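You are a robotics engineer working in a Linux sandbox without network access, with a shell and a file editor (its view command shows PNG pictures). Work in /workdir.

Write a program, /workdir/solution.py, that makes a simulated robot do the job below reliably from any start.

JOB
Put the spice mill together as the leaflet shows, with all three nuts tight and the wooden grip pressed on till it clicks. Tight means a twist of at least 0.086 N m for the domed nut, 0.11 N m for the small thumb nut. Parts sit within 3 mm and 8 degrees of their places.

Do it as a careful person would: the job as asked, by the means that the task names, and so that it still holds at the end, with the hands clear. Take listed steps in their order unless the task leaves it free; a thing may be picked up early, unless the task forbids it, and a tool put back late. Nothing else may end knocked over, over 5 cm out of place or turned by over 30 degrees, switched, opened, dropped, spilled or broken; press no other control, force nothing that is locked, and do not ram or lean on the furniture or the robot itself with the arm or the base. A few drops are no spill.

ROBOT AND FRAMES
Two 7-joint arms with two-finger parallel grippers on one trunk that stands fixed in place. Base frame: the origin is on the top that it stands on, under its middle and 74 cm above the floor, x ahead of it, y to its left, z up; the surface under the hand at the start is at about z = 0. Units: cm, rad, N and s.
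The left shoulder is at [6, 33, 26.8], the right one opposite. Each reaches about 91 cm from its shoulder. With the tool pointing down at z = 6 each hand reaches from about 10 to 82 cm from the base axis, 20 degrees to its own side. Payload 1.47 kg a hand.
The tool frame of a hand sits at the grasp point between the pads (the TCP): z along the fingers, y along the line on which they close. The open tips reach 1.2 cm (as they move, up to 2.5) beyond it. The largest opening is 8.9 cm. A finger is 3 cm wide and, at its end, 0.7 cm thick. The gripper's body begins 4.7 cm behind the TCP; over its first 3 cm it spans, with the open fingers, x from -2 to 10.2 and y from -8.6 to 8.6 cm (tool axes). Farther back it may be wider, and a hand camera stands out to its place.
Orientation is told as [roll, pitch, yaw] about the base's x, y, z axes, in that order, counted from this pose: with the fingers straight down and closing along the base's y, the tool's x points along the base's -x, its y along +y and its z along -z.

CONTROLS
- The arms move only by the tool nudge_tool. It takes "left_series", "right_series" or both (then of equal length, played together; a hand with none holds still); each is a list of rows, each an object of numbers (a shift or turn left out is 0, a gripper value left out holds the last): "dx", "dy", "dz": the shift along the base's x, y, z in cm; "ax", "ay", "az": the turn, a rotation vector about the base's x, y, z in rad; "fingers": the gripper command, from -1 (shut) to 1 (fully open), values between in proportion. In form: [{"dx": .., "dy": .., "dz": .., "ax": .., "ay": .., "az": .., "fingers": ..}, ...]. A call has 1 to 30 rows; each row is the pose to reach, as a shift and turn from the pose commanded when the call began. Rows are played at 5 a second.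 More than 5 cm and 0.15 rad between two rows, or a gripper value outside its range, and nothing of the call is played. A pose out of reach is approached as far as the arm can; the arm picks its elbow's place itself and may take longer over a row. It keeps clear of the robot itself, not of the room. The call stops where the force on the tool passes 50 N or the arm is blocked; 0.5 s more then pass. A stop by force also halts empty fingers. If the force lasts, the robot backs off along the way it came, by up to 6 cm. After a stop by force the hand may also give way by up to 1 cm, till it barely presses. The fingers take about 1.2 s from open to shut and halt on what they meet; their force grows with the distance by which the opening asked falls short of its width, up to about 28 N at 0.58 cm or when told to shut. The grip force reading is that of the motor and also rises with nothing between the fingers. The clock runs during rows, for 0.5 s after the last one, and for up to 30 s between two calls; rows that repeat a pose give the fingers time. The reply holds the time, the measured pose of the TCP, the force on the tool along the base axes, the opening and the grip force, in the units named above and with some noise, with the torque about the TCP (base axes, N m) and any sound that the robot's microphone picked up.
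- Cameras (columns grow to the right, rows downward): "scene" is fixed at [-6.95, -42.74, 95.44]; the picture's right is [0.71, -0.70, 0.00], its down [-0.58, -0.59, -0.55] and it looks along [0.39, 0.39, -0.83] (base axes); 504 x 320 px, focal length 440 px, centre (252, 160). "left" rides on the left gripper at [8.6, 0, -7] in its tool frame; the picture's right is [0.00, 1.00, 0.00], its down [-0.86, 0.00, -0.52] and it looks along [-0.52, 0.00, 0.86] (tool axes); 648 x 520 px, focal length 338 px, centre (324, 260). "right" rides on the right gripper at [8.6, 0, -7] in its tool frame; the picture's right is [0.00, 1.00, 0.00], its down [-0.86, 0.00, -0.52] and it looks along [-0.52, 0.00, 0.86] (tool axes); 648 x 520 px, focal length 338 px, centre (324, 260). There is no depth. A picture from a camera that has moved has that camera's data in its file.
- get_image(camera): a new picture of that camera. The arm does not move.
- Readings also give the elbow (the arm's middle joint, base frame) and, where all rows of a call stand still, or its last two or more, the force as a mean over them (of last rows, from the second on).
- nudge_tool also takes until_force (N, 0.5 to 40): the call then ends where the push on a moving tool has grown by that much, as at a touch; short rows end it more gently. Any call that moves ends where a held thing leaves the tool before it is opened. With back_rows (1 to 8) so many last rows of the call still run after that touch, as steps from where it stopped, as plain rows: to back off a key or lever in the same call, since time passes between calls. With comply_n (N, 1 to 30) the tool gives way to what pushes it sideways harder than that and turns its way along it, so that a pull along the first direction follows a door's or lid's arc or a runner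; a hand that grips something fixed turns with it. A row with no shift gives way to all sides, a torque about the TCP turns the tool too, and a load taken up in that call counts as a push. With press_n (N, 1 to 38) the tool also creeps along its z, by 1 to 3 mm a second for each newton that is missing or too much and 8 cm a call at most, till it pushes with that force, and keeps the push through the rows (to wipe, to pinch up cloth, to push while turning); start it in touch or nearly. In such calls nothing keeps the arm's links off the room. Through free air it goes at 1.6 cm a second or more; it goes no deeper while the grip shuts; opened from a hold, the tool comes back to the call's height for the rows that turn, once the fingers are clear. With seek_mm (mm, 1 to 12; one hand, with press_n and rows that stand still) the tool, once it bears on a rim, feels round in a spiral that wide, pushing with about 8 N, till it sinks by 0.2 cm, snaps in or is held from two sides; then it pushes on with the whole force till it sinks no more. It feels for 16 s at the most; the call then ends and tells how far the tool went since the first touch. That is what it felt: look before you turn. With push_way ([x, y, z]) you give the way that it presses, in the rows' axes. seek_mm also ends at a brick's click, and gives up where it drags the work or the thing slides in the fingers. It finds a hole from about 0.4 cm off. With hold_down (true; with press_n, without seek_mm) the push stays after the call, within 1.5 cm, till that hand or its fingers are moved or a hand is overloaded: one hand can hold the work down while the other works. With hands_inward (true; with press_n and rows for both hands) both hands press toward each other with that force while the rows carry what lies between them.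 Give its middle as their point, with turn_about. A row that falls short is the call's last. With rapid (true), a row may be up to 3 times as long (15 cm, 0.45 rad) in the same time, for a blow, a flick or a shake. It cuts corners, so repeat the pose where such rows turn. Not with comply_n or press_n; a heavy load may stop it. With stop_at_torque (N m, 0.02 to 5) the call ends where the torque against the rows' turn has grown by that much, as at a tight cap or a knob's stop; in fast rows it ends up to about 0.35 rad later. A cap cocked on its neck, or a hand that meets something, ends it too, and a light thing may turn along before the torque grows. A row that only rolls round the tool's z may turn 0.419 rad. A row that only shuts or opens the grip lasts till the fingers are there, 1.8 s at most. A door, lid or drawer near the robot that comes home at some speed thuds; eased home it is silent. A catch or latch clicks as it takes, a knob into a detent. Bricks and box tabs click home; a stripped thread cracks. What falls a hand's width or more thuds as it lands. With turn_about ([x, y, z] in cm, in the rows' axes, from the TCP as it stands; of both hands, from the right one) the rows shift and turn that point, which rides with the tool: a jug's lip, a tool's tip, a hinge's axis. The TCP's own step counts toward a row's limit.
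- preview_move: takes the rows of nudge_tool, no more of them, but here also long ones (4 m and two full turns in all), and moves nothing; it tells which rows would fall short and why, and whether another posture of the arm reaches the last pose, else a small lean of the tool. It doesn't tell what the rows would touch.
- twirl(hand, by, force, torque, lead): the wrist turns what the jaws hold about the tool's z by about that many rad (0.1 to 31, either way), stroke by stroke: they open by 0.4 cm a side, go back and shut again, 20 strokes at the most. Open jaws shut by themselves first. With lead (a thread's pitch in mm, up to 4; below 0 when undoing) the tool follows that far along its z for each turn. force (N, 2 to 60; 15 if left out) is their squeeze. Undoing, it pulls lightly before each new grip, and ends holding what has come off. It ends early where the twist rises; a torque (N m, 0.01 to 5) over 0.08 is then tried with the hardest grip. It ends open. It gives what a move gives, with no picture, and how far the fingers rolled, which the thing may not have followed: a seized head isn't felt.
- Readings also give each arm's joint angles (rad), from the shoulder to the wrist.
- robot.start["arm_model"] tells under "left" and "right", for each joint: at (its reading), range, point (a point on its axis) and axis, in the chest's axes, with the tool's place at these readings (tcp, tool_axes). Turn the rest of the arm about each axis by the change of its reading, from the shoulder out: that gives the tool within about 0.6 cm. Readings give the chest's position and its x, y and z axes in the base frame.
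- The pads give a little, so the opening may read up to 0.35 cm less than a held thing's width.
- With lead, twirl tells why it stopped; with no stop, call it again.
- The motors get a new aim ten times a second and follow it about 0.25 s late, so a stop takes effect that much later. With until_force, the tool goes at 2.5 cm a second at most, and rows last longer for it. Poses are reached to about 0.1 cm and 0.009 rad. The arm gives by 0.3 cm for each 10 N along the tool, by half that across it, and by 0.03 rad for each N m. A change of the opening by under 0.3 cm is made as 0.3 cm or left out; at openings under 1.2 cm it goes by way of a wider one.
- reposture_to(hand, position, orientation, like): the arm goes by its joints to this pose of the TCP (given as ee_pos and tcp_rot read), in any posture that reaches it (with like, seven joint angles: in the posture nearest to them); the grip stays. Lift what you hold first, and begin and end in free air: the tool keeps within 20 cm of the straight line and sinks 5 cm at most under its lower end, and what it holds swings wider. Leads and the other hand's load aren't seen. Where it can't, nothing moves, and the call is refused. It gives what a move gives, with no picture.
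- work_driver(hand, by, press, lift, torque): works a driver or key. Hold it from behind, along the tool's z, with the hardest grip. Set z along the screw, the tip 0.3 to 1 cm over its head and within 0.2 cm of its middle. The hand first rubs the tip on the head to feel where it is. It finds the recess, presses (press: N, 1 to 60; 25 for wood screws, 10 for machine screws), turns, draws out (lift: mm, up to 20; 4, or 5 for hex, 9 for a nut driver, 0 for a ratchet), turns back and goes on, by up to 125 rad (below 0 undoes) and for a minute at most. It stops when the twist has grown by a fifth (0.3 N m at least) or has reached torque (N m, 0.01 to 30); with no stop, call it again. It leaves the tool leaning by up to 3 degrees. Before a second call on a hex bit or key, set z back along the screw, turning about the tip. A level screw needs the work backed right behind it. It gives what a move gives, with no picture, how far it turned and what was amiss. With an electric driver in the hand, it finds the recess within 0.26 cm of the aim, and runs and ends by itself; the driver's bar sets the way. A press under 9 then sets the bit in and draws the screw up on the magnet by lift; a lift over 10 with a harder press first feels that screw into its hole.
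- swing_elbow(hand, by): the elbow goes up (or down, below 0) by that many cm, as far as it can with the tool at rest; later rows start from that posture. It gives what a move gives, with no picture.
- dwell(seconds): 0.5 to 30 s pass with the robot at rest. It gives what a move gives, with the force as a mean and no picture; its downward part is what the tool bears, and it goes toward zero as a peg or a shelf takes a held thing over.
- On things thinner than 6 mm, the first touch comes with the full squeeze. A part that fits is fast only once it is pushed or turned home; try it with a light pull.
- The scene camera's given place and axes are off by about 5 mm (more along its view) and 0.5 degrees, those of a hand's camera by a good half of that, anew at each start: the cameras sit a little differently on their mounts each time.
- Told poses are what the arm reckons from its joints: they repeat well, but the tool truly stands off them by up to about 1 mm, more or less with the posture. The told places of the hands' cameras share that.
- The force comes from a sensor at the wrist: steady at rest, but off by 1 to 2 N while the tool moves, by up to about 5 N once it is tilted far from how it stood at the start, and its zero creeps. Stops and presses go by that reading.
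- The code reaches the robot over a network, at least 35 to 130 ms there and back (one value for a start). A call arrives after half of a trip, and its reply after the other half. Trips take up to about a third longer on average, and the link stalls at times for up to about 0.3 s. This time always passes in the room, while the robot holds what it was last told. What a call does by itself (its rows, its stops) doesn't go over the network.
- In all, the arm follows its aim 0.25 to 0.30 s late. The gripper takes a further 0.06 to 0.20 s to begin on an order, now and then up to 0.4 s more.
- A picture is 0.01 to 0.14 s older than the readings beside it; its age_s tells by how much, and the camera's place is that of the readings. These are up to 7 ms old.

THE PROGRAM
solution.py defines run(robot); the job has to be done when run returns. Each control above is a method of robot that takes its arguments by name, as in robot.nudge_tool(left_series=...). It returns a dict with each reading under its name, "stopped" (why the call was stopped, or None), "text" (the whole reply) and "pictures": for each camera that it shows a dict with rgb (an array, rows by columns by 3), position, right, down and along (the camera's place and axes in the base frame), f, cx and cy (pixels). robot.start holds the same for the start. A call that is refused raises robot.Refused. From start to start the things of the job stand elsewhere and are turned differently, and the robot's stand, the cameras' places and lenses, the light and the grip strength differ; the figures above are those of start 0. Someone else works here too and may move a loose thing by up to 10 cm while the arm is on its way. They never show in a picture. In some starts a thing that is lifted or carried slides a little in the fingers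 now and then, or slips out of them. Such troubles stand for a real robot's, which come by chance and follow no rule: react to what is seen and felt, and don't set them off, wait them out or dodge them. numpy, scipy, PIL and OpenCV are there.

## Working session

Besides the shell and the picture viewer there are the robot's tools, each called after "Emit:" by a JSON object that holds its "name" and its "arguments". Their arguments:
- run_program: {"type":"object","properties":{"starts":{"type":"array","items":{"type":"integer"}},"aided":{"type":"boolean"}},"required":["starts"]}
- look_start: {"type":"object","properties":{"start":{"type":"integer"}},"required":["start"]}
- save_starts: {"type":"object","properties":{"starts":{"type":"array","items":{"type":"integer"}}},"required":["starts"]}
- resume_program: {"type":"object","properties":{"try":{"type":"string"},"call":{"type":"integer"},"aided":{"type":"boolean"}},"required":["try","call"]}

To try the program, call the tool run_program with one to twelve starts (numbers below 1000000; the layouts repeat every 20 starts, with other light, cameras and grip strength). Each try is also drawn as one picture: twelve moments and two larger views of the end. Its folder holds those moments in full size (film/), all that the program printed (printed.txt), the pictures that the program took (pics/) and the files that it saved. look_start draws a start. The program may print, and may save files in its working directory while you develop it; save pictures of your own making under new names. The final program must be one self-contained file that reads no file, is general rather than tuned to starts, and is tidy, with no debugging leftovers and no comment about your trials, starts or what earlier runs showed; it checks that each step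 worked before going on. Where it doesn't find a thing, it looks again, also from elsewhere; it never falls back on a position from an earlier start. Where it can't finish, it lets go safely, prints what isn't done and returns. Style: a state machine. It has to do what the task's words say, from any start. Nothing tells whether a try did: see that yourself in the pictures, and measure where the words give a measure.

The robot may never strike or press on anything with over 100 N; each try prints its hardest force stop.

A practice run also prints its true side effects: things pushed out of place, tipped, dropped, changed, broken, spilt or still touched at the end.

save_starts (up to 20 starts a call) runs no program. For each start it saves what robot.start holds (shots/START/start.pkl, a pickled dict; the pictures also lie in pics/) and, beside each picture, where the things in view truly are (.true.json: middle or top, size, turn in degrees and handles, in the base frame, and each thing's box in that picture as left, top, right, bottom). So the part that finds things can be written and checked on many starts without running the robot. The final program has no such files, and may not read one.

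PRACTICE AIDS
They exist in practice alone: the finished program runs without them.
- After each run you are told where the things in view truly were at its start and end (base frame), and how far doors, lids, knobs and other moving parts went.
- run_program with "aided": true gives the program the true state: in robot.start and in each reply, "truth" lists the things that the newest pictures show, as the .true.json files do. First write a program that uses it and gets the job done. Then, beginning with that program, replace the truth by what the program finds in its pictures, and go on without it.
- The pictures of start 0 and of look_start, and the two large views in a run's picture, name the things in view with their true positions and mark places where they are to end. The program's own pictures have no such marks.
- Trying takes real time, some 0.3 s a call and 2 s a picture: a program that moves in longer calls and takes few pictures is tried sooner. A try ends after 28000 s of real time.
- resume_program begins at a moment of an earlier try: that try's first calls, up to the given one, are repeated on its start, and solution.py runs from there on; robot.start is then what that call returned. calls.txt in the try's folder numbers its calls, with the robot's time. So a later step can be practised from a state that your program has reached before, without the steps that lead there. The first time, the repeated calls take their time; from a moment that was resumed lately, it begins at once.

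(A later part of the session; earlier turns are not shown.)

Emit:
{"name": "run_program", "arguments": {"starts": [0,1,2,3,4,5,7,9,10,11], "aided": true}}

```text
start 0: the program ran to its end; ended at 179 s after 120 calls; force stops 0; side effects: none; picture: runs/022_start0/film.png
truly, at the start (base frame, cm): spice mill box middle [38.5, 3.7, 4.8], turned -88.0 degrees; spice drawer middle [25.6, 20.5, 2.4], turned -90.0 degrees; mill spindle middle [41.5, 19.3, 7.4], turned -90.0 degrees; cone burr middle [43.4, 24.7, 1.8], turned 61.0 degrees; ring burr middle [43.9, 38.1, 1.6], turned 84.0 degrees; red hopper middle [28.0, 32.0, 3.3], turned 0.0 degrees; hopper cover middle [33.4, -34.5, 1.9], turned 5.0 degrees; spacer collar middle [27.6, -20.4, 1.3], turned 171.0 degrees; iron crank middle [45.0, -28.3, 2.0], turned -2.0 degrees; crank washer middle [22.5, -15.0, 2.0], turned -90.0 degrees; small thumb nut middle [22.5, -25.8, 1.8], turned -90.0 degrees; small thumb nut middle [26.2, -29.9, 1.8], turned 74.0 degrees; domed nut middle [47.4, -16.2, 1.6], turned -80.0 degrees; wooden crank grip middle [44.2, -35.5, 1.3], turned -98.0 degrees; spice mill leaflet middle [58.4, 9.3, 13.3], turned -91.0 degrees; burr board middle [32.5, 26.5, 1.9], turned -90.0 degrees
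truly, at the end (base frame, cm): spice mill box middle [38.5, 3.7, 4.8], turned -88.0 degrees; spice drawer middle [25.6, 20.5, 2.4], turned -90.0 degrees; mill spindle middle [41.5, 19.3, 7.4], turned -90.0 degrees; cone burr middle [43.4, 24.7, 1.8], turned 61.0 degrees; ring burr middle [43.9, 38.1, 1.6], turned 84.0 degrees; red hopper middle [28.0, 32.0, 3.3], turned 0.0 degrees; hopper cover middle [33.4, -34.5, 1.9], turned 5.0 degrees; iron crank middle [45.0, -28.3, 2.0], turned -2.0 degrees; wooden crank grip middle [44.2, -35.5, 1.3], turned -98.0 degrees; crank board middle [32.5, -22.5, 1.3], turned -90.0 degrees; burr board middle [32.5, 26.5, 1.9], turned -90.0 degrees

start 1: the program ran to its end; ended at 183 s after 124 calls; force stops 0; side effects: none; picture: runs/022_start1/film.png
truly, at the start (base frame, cm): spice mill box middle [38.3, 11.4, 4.8], turned -100.0 degrees; spice drawer middle [25.6, 30.5, 2.4], turned -90.0 degrees; mill spindle middle [41.5, 29.3, 7.4], turned -90.0 degrees; cone burr middle [45.3, 33.0, 1.8], turned -178.0 degrees; ring burr middle [42.5, 46.2, 1.8], turned 88.0 degrees; red hopper middle [28.0, 42.0, 3.3], turned 0.0 degrees; hopper cover middle [35.4, -13.8, 2.1], turned -176.0 degrees; spacer collar middle [33.0, -2.3, 1.3], turned 94.0 degrees; iron crank middle [46.3, -4.0, 2.1], turned -170.0 degrees; crank washer middle [22.5, -5.0, 2.0], turned -90.0 degrees; small thumb nut middle [25.6, -14.8, 1.8], turned 22.0 degrees; small thumb nut middle [8.1, -20.8, 1.0], turned 69.0 degrees; domed nut middle [37.5, -24.7, 1.5], turned 10.0 degrees; wooden crank grip middle [45.4, -17.1, 2.1], turned -20.0 degrees; spice mill leaflet middle [58.0, 21.0, 13.3], turned -90.0 degrees; crank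 board middle [32.5, -12.5, 1.3], turned -90.0 degrees
truly, at the end (base frame, cm): spice mill box middle [38.3, 11.4, 4.8], turned -100.0 degrees; spice drawer middle [25.6, 30.5, 2.4], turned -90.0 degrees; mill spindle middle [41.5, 29.3, 7.4], turned -90.0 degrees; cone burr middle [45.3, 33.0, 1.8], turned -178.0 degrees; ring burr middle [42.5, 46.2, 1.8], turned 88.0 degrees; red hopper middle [28.0, 42.0, 3.3], turned 0.0 degrees; hopper cover middle [35.4, -13.8, 2.1], turned -176.0 degrees; small thumb nut middle [25.6, -14.8, 1.8], turned 22.0 degrees; small thumb nut middle [8.1, -20.8, 1.0], turned 69.0 degrees; domed nut middle [37.5, -24.7, 1.5], turned 10.0 degrees; wooden crank grip middle [45.4, -17.1, 2.1], turned -20.0 degrees; crank board middle [32.5, -12.5, 1.3], turned -90.0 degrees; burr board middle [32.5, 36.5, 1.9], turned -90.0 degrees

start 2: the program ran to its end; ended at 173 s after 122 calls; force stops 0; side effects: none; picture: runs/022_start2/film.png
truly, at the start (base frame, cm): spice mill box middle [35.0, 10.1, 4.8], turned -93.0 degrees; spice drawer middle [25.6, 30.5, 2.4], turned -90.0 degrees; mill spindle middle [41.5, 29.3, 7.4], turned -90.0 degrees; cone burr middle [35.6, 30.1, 1.8], turned 75.0 degrees; ring burr middle [41.3, 39.2, 1.8], turned -50.0 degrees; red hopper middle [28.0, 42.0, 3.3], turned 0.0 degrees; hopper cover middle [32.4, -13.2, 2.1], turned 88.0 degrees; spacer collar middle [46.9, -23.3, 1.0], turned 27.0 degrees; iron crank middle [39.5, -12.8, 2.3], turned -99.0 degrees; crank washer middle [22.5, -5.0, 2.0], turned -90.0 degrees; small thumb nut middle [24.8, -26.0, 1.0], turned -133.0 degrees; domed nut middle [34.9, -23.4, 1.9], turned 36.0 degrees; wooden crank grip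 middle [51.6, -14.7, 1.3], turned -178.0 degrees; spice mill leaflet middle [58.0, 21.0, 13.3], turned -90.0 degrees; crank board middle [32.5, -12.5, 1.3], turned -90.0 degrees; burr board middle [32.5, 36.5, 1.9], turned -90.0 degrees
truly, at the end (base frame, cm): spice mill box middle [35.0, 10.1, 4.8], turned -93.0 degrees; spice drawer middle [25.6, 30.5, 2.4], turned -90.0 degrees; mill spindle middle [41.5, 29.3, 7.4], turned -90.0 degrees; cone burr middle [35.6, 30.1, 1.8], turned 75.0 degrees; ring burr middle [41.3, 39.2, 1.8], turned -50.0 degrees; red hopper middle [28.0, 42.0, 3.3], turned 0.0 degrees; hopper cover middle [32.4, -13.2, 2.1], turned 88.0 degrees; spacer collar middle [46.9, -23.3, 1.0], turned 27.0 degrees; iron crank middle [39.5, -12.8, 2.3], turned -99.0 degrees; crank washer middle [22.5, -5.0, 2.0], turned -90.0 degrees; small thumb nut middle [16.7, -15.2, 1.0], turned -11.0 degrees; small thumb nut middle [24.8, -26.0, 1.0], turned -133.0 degrees; domed nut middle [34.9, -23.4, 1.9], turned 36.0 degrees; wooden crank grip middle [51.6, -14.7, 1.3], turned -178.0 degrees; crank board middle [32.5, -12.5, 1.3], turned -90.0 degrees; burr board middle [32.5, 36.5, 1.9], turned -90.0 degrees

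start 3: the program ran to its end; ended at 166 s after 116 calls; force stops 0; side effects: none; picture: runs/022_start3/film.png
truly, at the start (base frame, cm): spice mill box middle [35.5, 11.9, 4.8], turned -96.0 degrees; spice drawer middle [25.6, 30.5, 2.4], turned -90.0 degrees; mill spindle middle [41.5, 29.3, 7.4], turned -90.0 degrees; cone burr middle [43.1, 33.6, 1.8], turned -166.0 degrees; ring burr middle [41.5, 43.5, 1.8], turned -90.0 degrees; red hopper middle [28.0, 42.0, 3.3], turned 0.0 degrees; hopper cover middle [30.4, -15.2, 2.1], turned -16.0 degrees; spacer collar middle [47.3, -16.4, 1.0], turned -121.0 degrees; iron crank middle [42.6, -8.5, 2.0], turned -18.0 degrees; crank washer middle [22.5, -5.0, 2.0], turned -90.0 degrees; small thumb nut middle [20.9, -15.8, 1.8], turned 130.0 degrees; small thumb nut middle [21.2, -29.8, 1.0], turned -121.0 degrees; domed nut middle [36.4, -0.4, 1.5], turned 71.0 degrees; wooden crank grip middle [40.2, -25.4, 1.3], turned -152.0 degrees; spice mill leaflet middle [58.0, 21.0, 13.3], turned -90.0 degrees; burr board middle [32.5, 36.5, 1.9], turned -90.0 degrees
truly, at the end (base frame, cm): spice mill box middle [35.5, 11.9, 4.8], turned -96.0 degrees; spice drawer middle [25.6, 30.5, 2.4], turned -90.0 degrees; mill spindle middle [41.5, 29.3, 7.4], turned -90.0 degrees; cone burr middle [43.1, 33.6, 1.8], turned -166.0 degrees; ring burr middle [41.5, 43.5, 1.8], turned -90.0 degrees; red hopper middle [28.0, 42.0, 3.3], turned 0.0 degrees; crank washer middle [22.5, -5.0, 2.0], turned -90.0 degrees; small thumb nut middle [20.9, -15.8, 1.8], turned 130.0 degrees; small thumb nut middle [21.2, -29.8, 1.0], turned -121.0 degrees; crank board middle [32.5, -12.5, 1.3], turned -90.0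 degrees; burr board middle [32.5, 36.5, 1.9], turned -90.0 degrees

start 4: the program ran to its end; ended at 158 s after 120 calls; force stops 0; side effects: none; picture: runs/022_start4/film.png
truly, at the start (base frame, cm): spice mill box middle [36.1, 7.2, 4.8], turned -91.0 degrees; spice drawer middle [25.6, 25.5, 2.4], turned -90.0 degrees; mill spindle middle [41.5, 24.3, 7.4], turned -90.0 degrees; cone burr middle [38.2, 29.7, 1.8], turned -63.0 degrees; ring burr middle [42.9, 39.1, 1.8], turned -135.0 degrees; red hopper middle [28.0, 37.0, 3.3], turned 0.0 degrees; hopper cover middle [29.2, -20.6, 2.1], turned 96.0 degrees; spacer collar middle [36.9, -12.0, 1.3], turned 2.0 degrees; iron crank middle [45.3, -20.4, 2.0], turned 17.0 degrees; crank washer middle [22.5, -10.0, 2.0], turned -90.0 degrees; small thumb nut middle [20.2, -20.5, 1.8], turned -90.0 degrees; small thumb nut middle [26.0, -34.2, 1.0], turned 163.0 degrees; domed nut middle [47.8, -12.2, 1.5], turned 36.0 degrees; wooden crank grip middle [45.8, -29.6, 1.6], turned -89.0 degrees; spice mill leaflet middle [58.0, 16.0, 13.3], turned -90.0 degrees; crank board middle [32.5, -17.5, 1.3], turned -90.0 degrees
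truly, at the end (base frame, cm): spice mill box middle [36.1, 7.2, 4.8], turned -91.0 degrees; spice drawer middle [25.6, 25.5, 2.4], turned -90.0 degrees; mill spindle middle [41.5, 24.3, 7.4], turned -90.0 degrees; cone burr middle [38.2, 29.7, 1.8], turned -63.0 degrees; ring burr middle [42.9, 39.1, 1.8], turned -135.0 degrees; red hopper middle [28.0, 37.0, 3.3], turned 0.0 degrees; hopper cover middle [29.2, -20.6, 2.1], turned 96.0 degrees; spacer collar middle [36.9, -12.0, 1.3], turned 2.0 degrees; crank washer middle [22.5, -10.0, 2.0], turned -90.0 degrees; small thumb nut middle [20.2, -20.5, 1.8], turned -90.0 degrees; small thumb nut middle [26.0, -34.2, 1.0], turned 163.0 degrees; crank board middle [32.5, -17.5, 1.3], turned -90.0 degrees; burr board middle [32.5, 31.5, 1.9], turned -90.0 degrees

start 5: the program ran to its end; ended at 178 s after 127 calls; force stops 0; side effects: none; picture: runs/022_start5/film.png
truly, at the start (base frame, cm): spice mill box middle [39.8, 2.2, 4.8], turned -91.0 degrees; spice drawer middle [25.6, 20.5, 2.4], turned -90.0 degrees; mill spindle middle [41.5, 19.3, 7.4], turned -90.0 degrees; cone burr middle [42.7, 14.6, 1.5], turned 152.0 degrees; ring burr middle [43.4, 31.7, 1.8], turned -26.0 degrees; red hopper middle [28.0, 32.0, 3.3], turned 0.0 degrees; hopper cover middle [34.2, -30.3, 2.1], turned -147.0 degrees; spacer collar middle [32.8, -21.0, 1.3], turned 51.0 degrees; iron crank middle [47.5, -19.9, 1.6], turned 88.0 degrees; small thumb nut middle [9.3, -22.9, 1.0], turned -125.0 degrees; small thumb nut middle [16.9, -33.7, 1.0], turned -145.0 degrees; domed nut middle [28.2, -15.3, 1.9], turned -161.0 degrees; wooden crank grip middle [42.3, -20.6, 2.1], turned -92.0 degrees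; crank board middle [32.5, -22.5, 1.3], turned -90.0 degrees; spice mill leaflet middle [58.0, 11.0, 13.3], turned -90.0 degrees; burr board middle [32.5, 26.5, 1.9], turned -90.0 degrees
truly, at the end (base frame, cm): spice mill box middle [39.8, 2.2, 4.8], turned -91.0 degrees; spice drawer middle [25.6, 20.5, 2.4], turned -90.0 degrees; mill spindle middle [41.5, 19.3, 7.4], turned -90.0 degrees; cone burr middle [42.7, 14.6, 1.5], turned 152.0 degrees; ring burr middle [43.4, 31.7, 1.8], turned -26.0 degrees; red hopper middle [28.0, 32.0, 3.3], turned 0.0 degrees; hopper cover middle [34.2, -30.3, 2.1], turned -147.0 degrees; small thumb nut middle [9.3, -22.9, 1.0], turned -125.0 degrees; small thumb nut middle [16.9, -33.7, 1.0], turned -145.0 degrees; crank board middle [32.5, -22.5, 1.3], turned -90.0 degrees; burr board middle [32.5, 26.5, 1.9], turned -90.0 degrees

start 7: the program ran to its end; ended at 179 s after 123 calls; force stops 0; side effects: none; picture: runs/022_start7/film.png
truly, at the start (base frame, cm): spice mill box middle [35.4, 2.7, 4.8], turned -90.0 degrees; spice drawer middle [33.3, 19.4, 2.4], turned 24.0 degrees; mill spindle middle [41.5, 19.3, 7.4], turned -90.0 degrees; cone burr middle [41.5, 26.5, 1.8], turned -90.0 degrees; ring burr middle [41.5, 33.5, 1.8], turned -90.0 degrees; red hopper middle [28.0, 32.0, 3.3], turned 0.0 degrees; hopper cover middle [33.0, -28.0, 2.1], turned -90.0 degrees; spacer collar middle [47.2, -31.9, 1.0], turned -77.0 degrees; iron crank middle [43.5, -15.7, 2.8], turned 41.0 degrees; crank washer middle [22.5, -15.0, 2.0], turned -90.0 degrees; small thumb nut middle [11.8, -23.1, 1.0], turned -141.0 degrees; small thumb nut middle [26.7, -38.7, 1.0], turned -79.0 degrees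; domed nut middle [24.7, -20.7, 1.9], turned -55.0 degrees; wooden crank grip middle [42.5, -27.0, 2.1], turned 112.0 degrees; spice mill leaflet middle [58.0, 11.0, 13.3], turned -90.0 degrees; burr board middle [32.5, 26.5, 1.9], turned -90.0 degrees
truly, at the end (base frame, cm): spice mill box middle [35.4, 2.7, 4.8], turned -90.0 degrees; spice drawer middle [33.3, 19.4, 2.4], turned 24.0 degrees; mill spindle middle [41.5, 19.3, 7.4], turned -90.0 degrees; cone burr middle [41.5, 26.5, 1.8], turned -90.0 degrees; ring burr middle [41.5, 33.5, 1.8], turned -90.0 degrees; red hopper middle [28.0, 32.0, 3.3], turned 0.0 degrees; hopper cover middle [33.0, -28.0, 2.1], turned -90.0 degrees; spacer collar middle [47.2, -31.9, 1.0], turned -77.0 degrees; iron crank middle [43.5, -15.7, 2.8], turned 41.0 degrees; crank washer middle [22.5, -15.0, 2.0], turned -90.0 degrees; small thumb nut middle [11.8, -23.1, 1.0], turned -141.0 degrees; small thumb nut middle [26.7, -38.7, 1.0], turned -79.0 degrees; domed nut middle [24.7, -20.7, 1.9], turned -55.0 degrees; wooden crank grip middle [42.5, -27.0, 2.1], turned 112.0 degrees; crank board middle [32.5, -22.5, 1.3], turned -90.0 degrees; burr board middle [32.5, 26.5, 1.9], turned -90.0 degrees

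start 9: the program ran to its end; ended at 170 s after 116 calls; force stops 0; side effects: none; picture: runs/022_start9/film.png
truly, at the start (base frame, cm): spice mill box middle [36.6, -5.0, 4.8], turned -86.0 degrees; spice drawer middle [25.6, 15.5, 2.4], turned -90.0 degrees; mill spindle middle [41.5, 14.3, 7.4], turned -90.0 degrees; cone burr middle [38.0, 13.3, 1.8], turned -7.0 degrees; ring burr middle [45.0, 32.6, 1.7], turned 7.0 degrees; red hopper middle [35.5, 30.6, 3.3], turned -88.0 degrees; hopper cover middle [31.9, -27.9, 2.1], turned -4.0 degrees; spacer collar middle [37.0, -17.5, 1.3], turned -68.0 degrees; iron crank middle [44.2, -40.2, 1.8], turned -109.0 degrees; crank washer middle [22.5, -20.0, 2.0], turned -90.0 degrees; small thumb nut middle [16.6, -26.1, 1.0], turned 146.0 degrees; small thumb nut middle [22.5, -43.9, 1.0], turned -4.0 degrees; domed nut middle [43.4, -30.3, 1.9], turned -70.0 degrees; wooden crank grip middle [37.1, -40.8, 1.3], turned -39.0 degrees; spice mill leaflet middle [58.5, 5.0, 13.3], turned -90.0 degrees; crank board middle [32.5, -27.5, 1.3], turned -90.0 degrees
truly, at the end (base frame, cm): spice mill box middle [36.6, -5.0, 4.8], turned -86.0 degrees; spice drawer middle [25.6, 15.5, 2.4], turned -90.0 degrees; mill spindle middle [41.5, 14.3, 7.4], turned -90.0 degrees; cone burr middle [38.0, 13.3, 1.8], turned -7.0 degrees; ring burr middle [45.0, 32.6, 1.7], turned 7.0 degrees; red hopper middle [35.5, 30.6, 3.3], turned -88.0 degrees; hopper cover middle [31.9, -27.9, 2.1], turned -4.0 degrees; spacer collar middle [37.0, -17.5, 1.3], turned -68.0 degrees; iron crank middle [44.2, -40.2, 1.8], turned -109.0 degrees; crank washer middle [22.5, -20.0, 2.0], turned -90.0 degrees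; small thumb nut middle [16.6, -26.1, 1.0], turned 146.0 degrees; small thumb nut middle [22.5, -43.9, 1.0], turned -4.0 degrees; domed nut middle [43.4, -30.3, 1.9], turned -70.0 degrees; wooden crank grip middle [37.1, -40.8, 1.3], turned -39.0 degrees; crank board middle [32.5, -27.5, 1.3], turned -90.0 degrees

start 10: the program ran to its end; ended at 180 s after 126 calls; force stops 0; side effects: none; picture: runs/022_start10/film.png
truly, at the start (base frame, cm): spice mill box middle [31.0, 2.6, 4.8], turned -85.0 degrees; spice drawer middle [20.6, 20.5, 2.4], turned -90.0 degrees; mill spindle middle [36.5, 19.3, 7.4], turned -90.0 degrees; cone burr middle [39.4, 23.6, 1.8], turned 146.0 degrees; ring burr middle [36.5, 33.5, 1.8], turned -90.0 degrees; red hopper middle [23.0, 32.0, 3.3], turned 0.0 degrees; hopper cover middle [27.2, -24.6, 2.1], turned 11.0 degrees; spacer collar middle [31.0, -11.7, 1.3], turned 26.0 degrees; iron crank middle [38.7, -16.8, 2.8], turned -5.0 degrees; crank washer middle [17.5, -15.0, 2.0], turned -90.0 degrees; small thumb nut middle [16.0, -22.4, 1.8], turned -137.0 degrees; small thumb nut middle [20.2, -37.8, 1.0], turned -23.0 degrees; domed nut middle [42.8, -28.1, 1.5], turned 72.0 degrees; wooden crank grip middle [39.0, -8.0, 1.3], turned 35.0 degrees; spice mill leaflet middle [53.0, 11.0, 13.3], turned -90.0 degrees; crank board middle [27.5, -22.5, 1.3], turned -90.0 degrees
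truly, at the end (base frame, cm): spice mill box middle [31.0, 2.6, 4.8], turned -85.0 degrees; spice drawer middle [20.6, 20.5, 2.4], turned -90.0 degrees; mill spindle middle [36.5, 19.3, 7.4], turned -90.0 degrees; cone burr middle [39.4, 23.6, 1.8], turned 146.0 degrees; ring burr middle [36.5, 33.5, 1.8], turned -90.0 degrees; red hopper middle [23.0, 32.0, 3.3], turned 0.0 degrees; hopper cover middle [27.2, -24.6, 2.1], turned 11.0 degrees; spacer collar middle [31.0, -11.7, 1.3], turned 26.0 degrees; iron crank middle [38.7, -16.8, 2.8], turned -5.0 degrees; crank washer middle [17.5, -15.0, 2.0], turned -90.0 degrees; small thumb nut middle [16.0, -22.4, 1.8], turned -137.0 degrees; small thumb nut middle [20.2, -37.8, 1.0], turned -23.0 degrees; domed nut middle [42.8, -28.1, 1.5], turned 72.0 degrees; wooden crank grip middle [39.0, -8.0, 1.3], turned 35.0 degrees; crank board middle [27.5, -22.5, 1.3], turned -90.0 degrees; burr board middle [27.5, 26.5, 1.9], turned -90.0 degrees

start 11: the program ran to its end; ended at 160 s after 118 calls; force stops 0; side effects: none; picture: runs/022_start11/film.png
truly, at the start (base frame, cm): spice mill box middle [34.3, 9.1, 4.8], turned -89.0 degrees; spice drawer middle [20.6, 25.5, 2.4], turned -90.0 degrees; mill spindle middle [36.5, 24.3, 7.4], turned -90.0 degrees; cone burr middle [32.1, 22.1, 1.8], turned -3.0 degrees; ring burr middle [36.1, 33.9, 1.8], turned -50.0 degrees; red hopper middle [23.0, 37.0, 3.3], turned 0.0 degrees; hopper cover middle [28.0, -23.0, 2.1], turned -90.0 degrees; spacer collar middle [42.0, -11.1, 1.1], turned 73.0 degrees; iron crank middle [34.5, -12.1, 2.7], turned -134.0 degrees; crank washer middle [17.5, -10.0, 2.0], turned -90.0 degrees; small thumb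 nut middle [17.5, -20.8, 1.8], turned -90.0 degrees; small thumb nut middle [1.4, -21.1, 1.0], turned -135.0 degrees; domed nut middle [24.4, -12.0, 1.9], turned -149.0 degrees; wooden crank grip middle [35.4, -23.7, 2.1], turned 8.0 degrees; crank board middle [27.5, -17.5, 1.3], turned -90.0 degrees; spice mill leaflet middle [53.0, 16.0, 13.3], turned -90.0 degrees
truly, at the end (base frame, cm): spice mill box middle [34.3, 9.1, 4.8], turned -89.0 degrees; spice drawer middle [20.6, 25.5, 2.4], turned -90.0 degrees; mill spindle middle [36.5, 24.3, 7.4], turned -90.0 degrees; cone burr middle [32.1, 22.1, 1.8], turned -3.0 degrees; ring burr middle [36.1, 33.9, 1.8], turned -50.0 degrees; red hopper middle [23.0, 37.0, 3.3], turned 0.0 degrees; hopper cover middle [28.0, -23.0, 2.1], turned -90.0 degrees; iron crank middle [34.5, -12.1, 2.7], turned -134.0 degrees; small thumb nut middle [17.5, -20.8, 1.8], turned -90.0 degrees; small thumb nut middle [1.4, -21.1, 1.0], turned -135.0 degrees; domed nut middle [24.4, -12.0, 1.9], turned -149.0 degrees; wooden crank grip middle [35.4, -23.7, 2.1], turned 8.0 degrees; crank board middle [27.5, -17.5, 1.3], turned -90.0 degrees; spice mill leaflet middle [53.0, 16.0, 13.3], turned -90.0 degrees; burr board middle [27.5, 31.5, 1.9], turned -90.0 degrees
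```

Emit:
{"name": "run_program", "arguments": {"starts": [12,13,14,15,16,17,18,19], "aided": true}}

```text
start 12: the program ran to its end; ended at 166 s after 120 calls; force stops 0; side effects: none; picture: runs/023_start12/film.png
truly, at the start (base frame, cm): spice mill box middle [30.5, 7.0, 4.8], turned 65.0 degrees; spice drawer middle [20.6, 25.5, 2.4], turned -90.0 degrees; mill spindle middle [36.5, 24.3, 7.4], turned -90.0 degrees; cone burr middle [35.9, 28.3, 1.8], turned 138.0 degrees; ring burr middle [36.5, 38.5, 1.8], turned -90.0 degrees; red hopper middle [23.0, 37.0, 3.3], turned 0.0 degrees; hopper cover middle [28.1, -26.8, 2.1], turned 105.0 degrees; spacer collar middle [27.4, -17.2, 1.3], turned -161.0 degrees; iron crank middle [42.6, -17.3, 1.8], turned -69.0 degrees; crank washer middle [17.5, -10.0, 2.0], turned -90.0 degrees; small thumb nut middle [5.0, -20.3, 1.0], turned -44.0 degrees; small thumb nut middle [15.1, -27.2, 1.8], turned -90.0 degrees; domed nut middle [32.1, -11.3, 1.9], turned 159.0 degrees; wooden crank grip middle [36.1, -29.5, 1.7], turned -117.0 degrees; spice mill leaflet middle [53.0, 16.0, 13.3], turned -90.0 degrees; crank board middle [27.5, -17.5, 1.3], turned -90.0 degrees
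truly, at the end (base frame, cm): spice mill box middle [30.5, 7.0, 4.8], turned 65.0 degrees; spice drawer middle [20.6, 25.5, 2.4], turned -90.0 degrees; mill spindle middle [36.5, 24.3, 7.4], turned -90.0 degrees; cone burr middle [35.9, 28.3, 1.8], turned 138.0 degrees; ring burr middle [36.5, 38.5, 1.8], turned -90.0 degrees; red hopper middle [23.0, 37.0, 3.3], turned 0.0 degrees; hopper cover middle [28.1, -26.8, 2.1], turned 105.0 degrees; spacer collar middle [27.4, -17.2, 1.3], turned -161.0 degrees; iron crank middle [42.6, -17.3, 1.8], turned -69.0 degrees; crank washer middle [17.5, -10.0, 2.0], turned -90.0 degrees; small thumb nut middle [5.0, -20.3, 1.0], turned -44.0 degrees; small thumb nut middle [15.1, -27.2, 1.8], turned -90.0 degrees; domed nut middle [32.1, -11.3, 1.9], turned 159.0 degrees; wooden crank grip middle [36.1, -29.5, 1.7], turned -117.0 degrees; crank board middle [27.5, -17.5, 1.3], turned -90.0 degrees; burr board middle [27.5, 31.5, 1.9], turned -90.0 degrees

start 13: the program ran to its end; ended at 164 s after 121 calls; force stops 0; side effects: none; picture: runs/023_start13/film.png
truly, at the start (base frame, cm): spice mill box middle [34.7, 2.3, 4.8], turned -175.0 degrees; spice drawer middle [25.6, 20.5, 2.4], turned -90.0 degrees; mill spindle middle [41.5, 19.3, 7.4], turned -90.0 degrees; cone burr middle [37.3, 16.0, 1.8], turned 125.0 degrees; ring burr middle [42.1, 31.6, 1.8], turned 12.0 degrees; red hopper middle [28.0, 32.0, 3.3], turned 0.0 degrees; hopper cover middle [36.2, -22.4, 2.1], turned 2.0 degrees; spacer collar middle [30.3, -10.9, 1.0], turned 43.0 degrees; iron crank middle [43.7, -13.8, 2.0], turned 14.0 degrees; crank washer middle [22.5, -15.0, 2.0], turned -90.0 degrees; small thumb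 nut middle [17.1, -23.3, 1.0], turned 116.0 degrees; small thumb nut middle [24.3, -37.4, 1.0], turned -122.0 degrees; domed nut middle [27.6, -24.3, 1.9], turned 159.0 degrees; wooden crank grip middle [35.2, -30.8, 2.1], turned -140.0 degrees; spice mill leaflet middle [58.2, 12.5, 13.3], turned -89.0 degrees; crank board middle [32.5, -22.5, 1.3], turned -90.0 degrees
truly, at the end (base frame, cm): spice mill box middle [34.7, 2.3, 4.8], turned -175.0 degrees; spice drawer middle [25.6, 20.5, 2.4], turned -90.0 degrees; mill spindle middle [41.5, 19.3, 7.4], turned -90.0 degrees; cone burr middle [37.3, 16.0, 1.8], turned 125.0 degrees; ring burr middle [42.1, 31.6, 1.8], turned 12.0 degrees; red hopper middle [28.0, 32.0, 3.3], turned 0.0 degrees; hopper cover middle [36.2, -22.4, 2.1], turned 2.0 degrees; spacer collar middle [30.3, -10.9, 1.0], turned 43.0 degrees; iron crank middle [43.7, -13.8, 2.0], turned 14.0 degrees; crank washer middle [22.5, -15.0, 2.0], turned -90.0 degrees; small thumb nut middle [17.1, -23.3, 1.0], turned 116.0 degrees; small thumb nut middle [24.3, -37.4, 1.0], turned -122.0 degrees; domed nut middle [27.6, -24.3, 1.9], turned 159.0 degrees; wooden crank grip middle [35.2, -30.8, 2.1], turned -140.0 degrees; crank board middle [32.5, -22.5, 1.3], turned -90.0 degrees; burr board middle [32.5, 26.5, 1.9], turned -90.0 degrees

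start 14: the program ran to its end; ended at 162 s after 120 calls; force stops 0; side effects: none; picture: runs/023_start14/film.png
truly, at the start (base frame, cm): spice mill box middle [36.0, 2.7, 4.8], turned -86.0 degrees; spice drawer middle [25.6, 20.5, 2.4], turned -90.0 degrees; mill spindle middle [41.5, 19.3, 7.4], turned -90.0 degrees; cone burr middle [36.4, 18.2, 1.8], turned 45.0 degrees; ring burr middle [41.5, 33.5, 1.8], turned -90.0 degrees; red hopper middle [28.0, 32.0, 3.3], turned 0.0 degrees; hopper cover middle [33.0, -28.0, 2.1], turned -90.0 degrees; spacer collar middle [33.9, -11.0, 1.1], turned -74.0 degrees; iron crank middle [40.6, -19.5, 2.0], turned -25.0 degrees; crank washer middle [22.5, -15.0, 2.0], turned -90.0 degrees; small thumb nut middle [14.5, -23.6, 1.0], turned 135.0 degrees; small thumb nut middle [17.8, -38.4, 1.0], turned 73.0 degrees; domed nut middle [31.7, -20.8, 1.9], turned -138.0 degrees; wooden crank grip middle [39.1, -37.5, 1.3], turned -104.0 degrees; spice mill leaflet middle [58.1, 11.5, 13.3], turned -90.0 degrees; burr board middle [32.5, 26.5, 1.9], turned -90.0 degrees
truly, at the end (base frame, cm): spice mill box middle [36.0, 2.7, 4.8], turned -86.0 degrees; spice drawer middle [25.6, 20.5, 2.4], turned -90.0 degrees; mill spindle middle [41.5, 19.3, 7.4], turned -90.0 degrees; cone burr middle [36.4, 18.2, 1.8], turned 45.0 degrees; ring burr middle [41.5, 33.5, 1.8], turned -90.0 degrees; red hopper middle [28.0, 32.0, 3.3], turned 0.0 degrees; hopper cover middle [33.0, -28.0, 2.1], turned -90.0 degrees; spacer collar middle [33.9, -11.0, 1.1], turned -74.0 degrees; iron crank middle [40.6, -19.5, 2.0], turned -25.0 degrees; crank washer middle [22.5, -15.0, 2.0], turned -90.0 degrees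; small thumb nut middle [14.5, -23.6, 1.0], turned 135.0 degrees; small thumb nut middle [17.8, -38.4, 1.0], turned 73.0 degrees; domed nut middle [31.7, -20.8, 1.9], turned -138.0 degrees; crank board middle [32.5, -22.5, 1.3], turned -90.0 degrees; burr board middle [32.5, 26.5, 1.9], turned -90.0 degrees

start 15: the program ran to its end; ended at 173 s after 124 calls; force stops 0; side effects: none; picture: runs/023_start15/film.png
truly, at the start (base frame, cm): spice mill box middle [38.5, 11.7, 4.8], turned -79.0 degrees; spice drawer middle [25.6, 30.5, 2.4], turned -90.0 degrees; mill spindle middle [41.5, 29.3, 7.4], turned -90.0 degrees; cone burr middle [34.7, 29.6, 1.8], turned 34.0 degrees; ring burr middle [41.7, 46.7, 1.8], turned 94.0 degrees; red hopper middle [28.0, 42.0, 3.3], turned 0.0 degrees; hopper cover middle [38.7, -23.8, 2.1], turned 59.0 degrees; spacer collar middle [32.3, -10.9, 1.3], turned -160.0 degrees; iron crank middle [41.3, -7.9, 2.4], turned -2.0 degrees; crank washer middle [22.5, -5.0, 2.0], turned -90.0 degrees; small thumb nut middle [10.6, -14.3, 1.0], turned -32.0 degrees; small thumb nut middle [26.9, -17.2, 1.8], turned 58.0 degrees; domed nut middle [47.5, -17.2, 1.5], turned 162.0 degrees; wooden crank grip middle [27.7, -6.7, 2.1], turned -110.0 degrees; spice mill leaflet middle [58.7, 19.5, 13.3], turned -90.0 degrees; burr board middle [32.5, 36.5, 1.9], turned -90.0 degrees
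truly, at the end (base frame, cm): spice mill box middle [38.5, 11.7, 4.8], turned -79.0 degrees; spice drawer middle [25.6, 30.5, 2.4], turned -90.0 degrees; mill spindle middle [41.5, 29.3, 7.4], turned -90.0 degrees; cone burr middle [34.7, 29.6, 1.8], turned 34.0 degrees; ring burr middle [41.7, 46.7, 1.8], turned 94.0 degrees; red hopper middle [28.0, 42.0, 3.3], turned 0.0 degrees; hopper cover middle [38.7, -23.8, 2.1], turned 59.0 degrees; spacer collar middle [32.3, -10.9, 1.3], turned -160.0 degrees; iron crank middle [41.3, -7.9, 2.4], turned -2.0 degrees; crank washer middle [22.5, -5.0, 2.0], turned -90.0 degrees; small thumb nut middle [10.6, -14.3, 1.0], turned -32.0 degrees; small thumb nut middle [26.9, -17.2, 1.8], turned 58.0 degrees; domed nut middle [47.5, -17.2, 1.5], turned 162.0 degrees; wooden crank grip middle [27.7, -6.7, 2.1], turned -110.0 degrees; crank board middle [32.5, -12.5, 1.3], turned -90.0 degrees; burr board middle [32.5, 36.5, 1.9], turned -90.0 degrees

start 16: the program ran to its end; ended at 174 s after 120 calls; force stops 0; side effects: none; picture: runs/023_start16/film.png
truly, at the start (base frame, cm): spice mill box middle [32.0, 7.0, 4.8], turned -88.0 degrees; spice drawer middle [20.6, 25.5, 2.4], turned -90.0 degrees; mill spindle middle [36.5, 24.3, 7.4], turned -90.0 degrees; cone burr middle [31.6, 26.4, 1.8], turned 17.0 degrees; ring burr middle [37.9, 34.1, 1.8], turned -78.0 degrees; red hopper middle [23.0, 37.0, 3.3], turned 0.0 degrees; hopper cover middle [28.0, -23.0, 2.1], turned -90.0 degrees; spacer collar middle [33.1, -14.4, 1.3], turned 51.0 degrees; iron crank middle [32.7, -5.6, 1.8], turned -169.0 degrees; crank washer middle [17.5, -10.0, 2.0], turned -90.0 degrees; small thumb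 nut middle [20.9, -20.8, 1.8], turned -120.0 degrees; domed nut middle [23.1, -14.5, 1.9], turned -64.0 degrees; wooden crank grip middle [40.0, -28.0, 2.1], turned -121.0 degrees; spice mill leaflet middle [53.0, 16.0, 13.3], turned -89.0 degrees; crank board middle [27.5, -17.5, 1.3], turned -90.0 degrees; burr board middle [27.5, 31.5, 1.9], turned -90.0 degrees
truly, at the end (base frame, cm): spice mill box middle [32.0, 7.0, 4.8], turned -88.0 degrees; spice drawer middle [20.6, 25.5, 2.4], turned -90.0 degrees; mill spindle middle [36.5, 24.3, 7.4], turned -90.0 degrees; cone burr middle [31.6, 26.4, 1.8], turned 17.0 degrees; ring burr middle [37.9, 34.1, 1.8], turned -78.0 degrees; red hopper middle [23.0, 37.0, 3.3], turned 0.0 degrees; hopper cover middle [28.0, -23.0, 2.1], turned -90.0 degrees; iron crank middle [32.7, -5.6, 1.8], turned -169.0 degrees; small thumb nut middle [20.9, -20.8, 1.8], turned -120.0 degrees; small thumb nut middle [20.7, -35.2, 1.0], turned -125.0 degrees; crank board middle [27.5, -17.5, 1.3], turned -90.0 degrees; burr board middle [27.5, 31.5, 1.9], turned -90.0 degrees

start 17: the program ran to its end; ended at 184 s after 117 calls; force stops 0; side effects: none; picture: runs/023_start17/film.png
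truly, at the start (base frame, cm): spice mill box middle [39.1, 0.5, 4.8], turned -83.0 degrees; spice drawer middle [25.6, 20.5, 2.4], turned -90.0 degrees; mill spindle middle [41.5, 19.3, 7.4], turned -90.0 degrees; cone burr middle [41.0, 23.8, 1.8], turned 8.0 degrees; ring burr middle [35.9, 15.6, 1.8], turned 96.0 degrees; red hopper middle [38.7, 35.4, 3.3], turned -171.0 degrees; hopper cover middle [33.1, -23.2, 2.1], turned -17.0 degrees; spacer collar middle [43.0, -34.0, 1.1], turned -176.0 degrees; iron crank middle [41.0, -13.0, 2.0], turned 8.0 degrees; crank washer middle [22.5, -15.0, 2.0], turned -90.0 degrees; small thumb nut middle [30.9, -32.0, 1.8], turned -159.0 degrees; domed nut middle [22.5, -20.5, 1.9], turned -90.0 degrees; wooden crank grip middle [45.0, -18.6, 2.1], turned -109.0 degrees; crank board middle [32.5, -22.5, 1.3], turned -90.0 degrees; spice mill leaflet middle [58.4, 12.0, 13.3], turned -90.0 degrees; burr board middle [32.5, 26.5, 1.9], turned -90.0 degrees
truly, at the end (base frame, cm): spice mill box middle [39.1, 0.5, 4.8], turned -83.0 degrees; spice drawer middle [25.6, 20.5, 2.4], turned -90.0 degrees; mill spindle middle [41.5, 19.3, 7.4], turned -90.0 degrees; cone burr middle [41.0, 23.8, 1.8], turned 8.0 degrees; ring burr middle [35.9, 15.6, 1.8], turned 96.0 degrees; red hopper middle [38.7, 35.4, 3.3], turned -171.0 degrees; hopper cover middle [33.1, -23.2, 2.1], turned -17.0 degrees; spacer collar middle [43.0, -34.0, 1.1], turned -176.0 degrees; iron crank middle [41.0, -13.0, 2.0], turned 8.0 degrees; crank washer middle [22.5, -15.0, 2.0], turned -90.0 degrees; small thumb nut middle [7.8, -21.2, 1.0], turned -144.0 degrees; small thumb nut middle [30.9, -32.0, 1.8], turned -159.0 degrees; domed nut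 middle [22.5, -20.5, 1.9], turned -90.0 degrees; wooden crank grip middle [45.0, -18.6, 2.1], turned -109.0 degrees; crank board middle [32.5, -22.5, 1.3], turned -90.0 degrees; burr board middle [32.5, 26.5, 1.9], turned -90.0 degrees

start 18: the program ran to its end; ended at 152 s after 110 calls; force stops 0; side effects: none; picture: runs/023_start18/film.png
truly, at the start (base frame, cm): spice mill box middle [37.0, -18.2, 4.8], turned -91.0 degrees; spice drawer middle [25.6, 0.5, 2.4], turned -90.0 degrees; mill spindle middle [41.5, -0.7, 7.4], turned -90.0 degrees; cone burr middle [34.3, -5.3, 1.5], turned 91.0 degrees; ring burr middle [41.4, 15.9, 1.8], turned 68.0 degrees; red hopper middle [28.0, 12.0, 3.3], turned 0.0 degrees; hopper cover middle [27.7, -45.4, 2.1], turned 149.0 degrees; spacer collar middle [46.9, -53.2, 1.0], turned -149.0 degrees; iron crank middle [33.2, -31.8, 2.0], turned 166.0 degrees; crank washer middle [22.5, -35.0, 2.0], turned -90.0 degrees; small thumb nut middle [11.9, -44.6, 1.0], turned 56.0 degrees; small thumb nut middle [7.7, -54.3, 1.0], turned 122.0 degrees; domed nut middle [41.9, -51.4, 1.9], turned 49.0 degrees; wooden crank grip middle [37.9, -39.4, 2.1], turned 82.0 degrees; spice mill leaflet middle [58.0, -9.0, 13.3], turned -90.0 degrees; burr board middle [32.5, 6.5, 1.9], turned -90.0 degrees
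truly, at the end (base frame, cm): spice mill box middle [37.0, -18.2, 4.8], turned -91.0 degrees; spice drawer middle [25.6, 0.5, 2.4], turned -90.0 degrees; mill spindle middle [41.5, -0.7, 7.4], turned -90.0 degrees; cone burr middle [34.3, -5.3, 1.5], turned 91.0 degrees; ring burr middle [41.4, 15.9, 1.8], turned 68.0 degrees; red hopper middle [28.0, 12.0, 3.3], turned 0.0 degrees; hopper cover middle [27.7, -45.4, 2.1], turned 149.0 degrees; spacer collar middle [46.9, -53.2, 1.0], turned -149.0 degrees; iron crank middle [33.2, -31.8, 2.0], turned 166.0 degrees; small thumb nut middle [11.9, -44.6, 1.0], turned 56.0 degrees; small thumb nut middle [7.7, -54.3, 1.0], turned 122.0 degrees; domed nut middle [41.9, -51.4, 1.9], turned 49.0 degrees; wooden crank grip middle [37.9, -39.4, 2.1], turned 82.0 degrees; crank board middle [32.5, -42.5, 1.3], turned -90.0 degrees

start 19: the program ran to its end; ended at 175 s after 116 calls; force stops 0; side effects: none; picture: runs/023_start19/film.png
truly, at the start (base frame, cm): spice mill box middle [33.7, 4.7, 4.8], turned -86.0 degrees; spice drawer middle [20.6, 25.5, 2.4], turned -90.0 degrees; mill spindle middle [36.5, 24.3, 7.4], turned -90.0 degrees; cone burr middle [33.3, 28.3, 1.8], turned -53.0 degrees; ring burr middle [37.7, 39.0, 1.8], turned 175.0 degrees; red hopper middle [23.0, 37.0, 3.3], turned 0.0 degrees; hopper cover middle [29.9, -19.1, 2.1], turned 87.0 degrees; spacer collar middle [32.1, -27.9, 1.3], turned 3.0 degrees; iron crank middle [43.0, -19.0, 1.8], turned -46.0 degrees; crank washer middle [17.5, -10.0, 2.0], turned -90.0 degrees; small thumb nut middle [12.7, -16.3, 1.0], turned 56.0 degrees; small thumb nut middle [8.8, -21.1, 1.0], turned -160.0 degrees; domed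 nut middle [17.5, -15.5, 1.9], turned -90.0 degrees; wooden crank grip middle [22.6, -13.5, 2.1], turned -123.0 degrees; spice mill leaflet middle [53.4, 12.2, 13.3], turned -91.0 degrees; crank board middle [27.5, -17.5, 1.3], turned -90.0 degrees
truly, at the end (base frame, cm): spice mill box middle [33.7, 4.7, 4.8], turned -86.0 degrees; spice drawer middle [20.6, 25.5, 2.4], turned -90.0 degrees; mill spindle middle [36.5, 24.3, 7.4], turned -90.0 degrees; cone burr middle [33.3, 28.3, 1.8], turned -53.0 degrees; ring burr middle [37.7, 39.0, 1.8], turned 175.0 degrees; red hopper middle [23.0, 37.0, 3.3], turned 0.0 degrees; hopper cover middle [29.9, -19.1, 2.1], turned 87.0 degrees; spacer collar middle [32.1, -27.9, 1.3], turned 3.0 degrees; iron crank middle [43.0, -19.0, 1.8], turned -46.0 degrees; crank washer middle [17.5, -10.0, 2.0], turned -90.0 degrees; small thumb nut middle [12.7, -16.3, 1.0], turned 56.0 degrees; small thumb nut middle [8.8, -21.1, 1.0], turned -160.0 degrees; domed nut middle [17.5, -15.5, 1.9], turned -90.0 degrees; wooden crank grip middle [22.6, -13.5, 2.1], turned -123.0 degrees; crank board middle [27.5, -17.5, 1.3], turned -90.0 degrees; burr board middle [27.5, 31.5, 1.9], turned -90.0 degrees
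```

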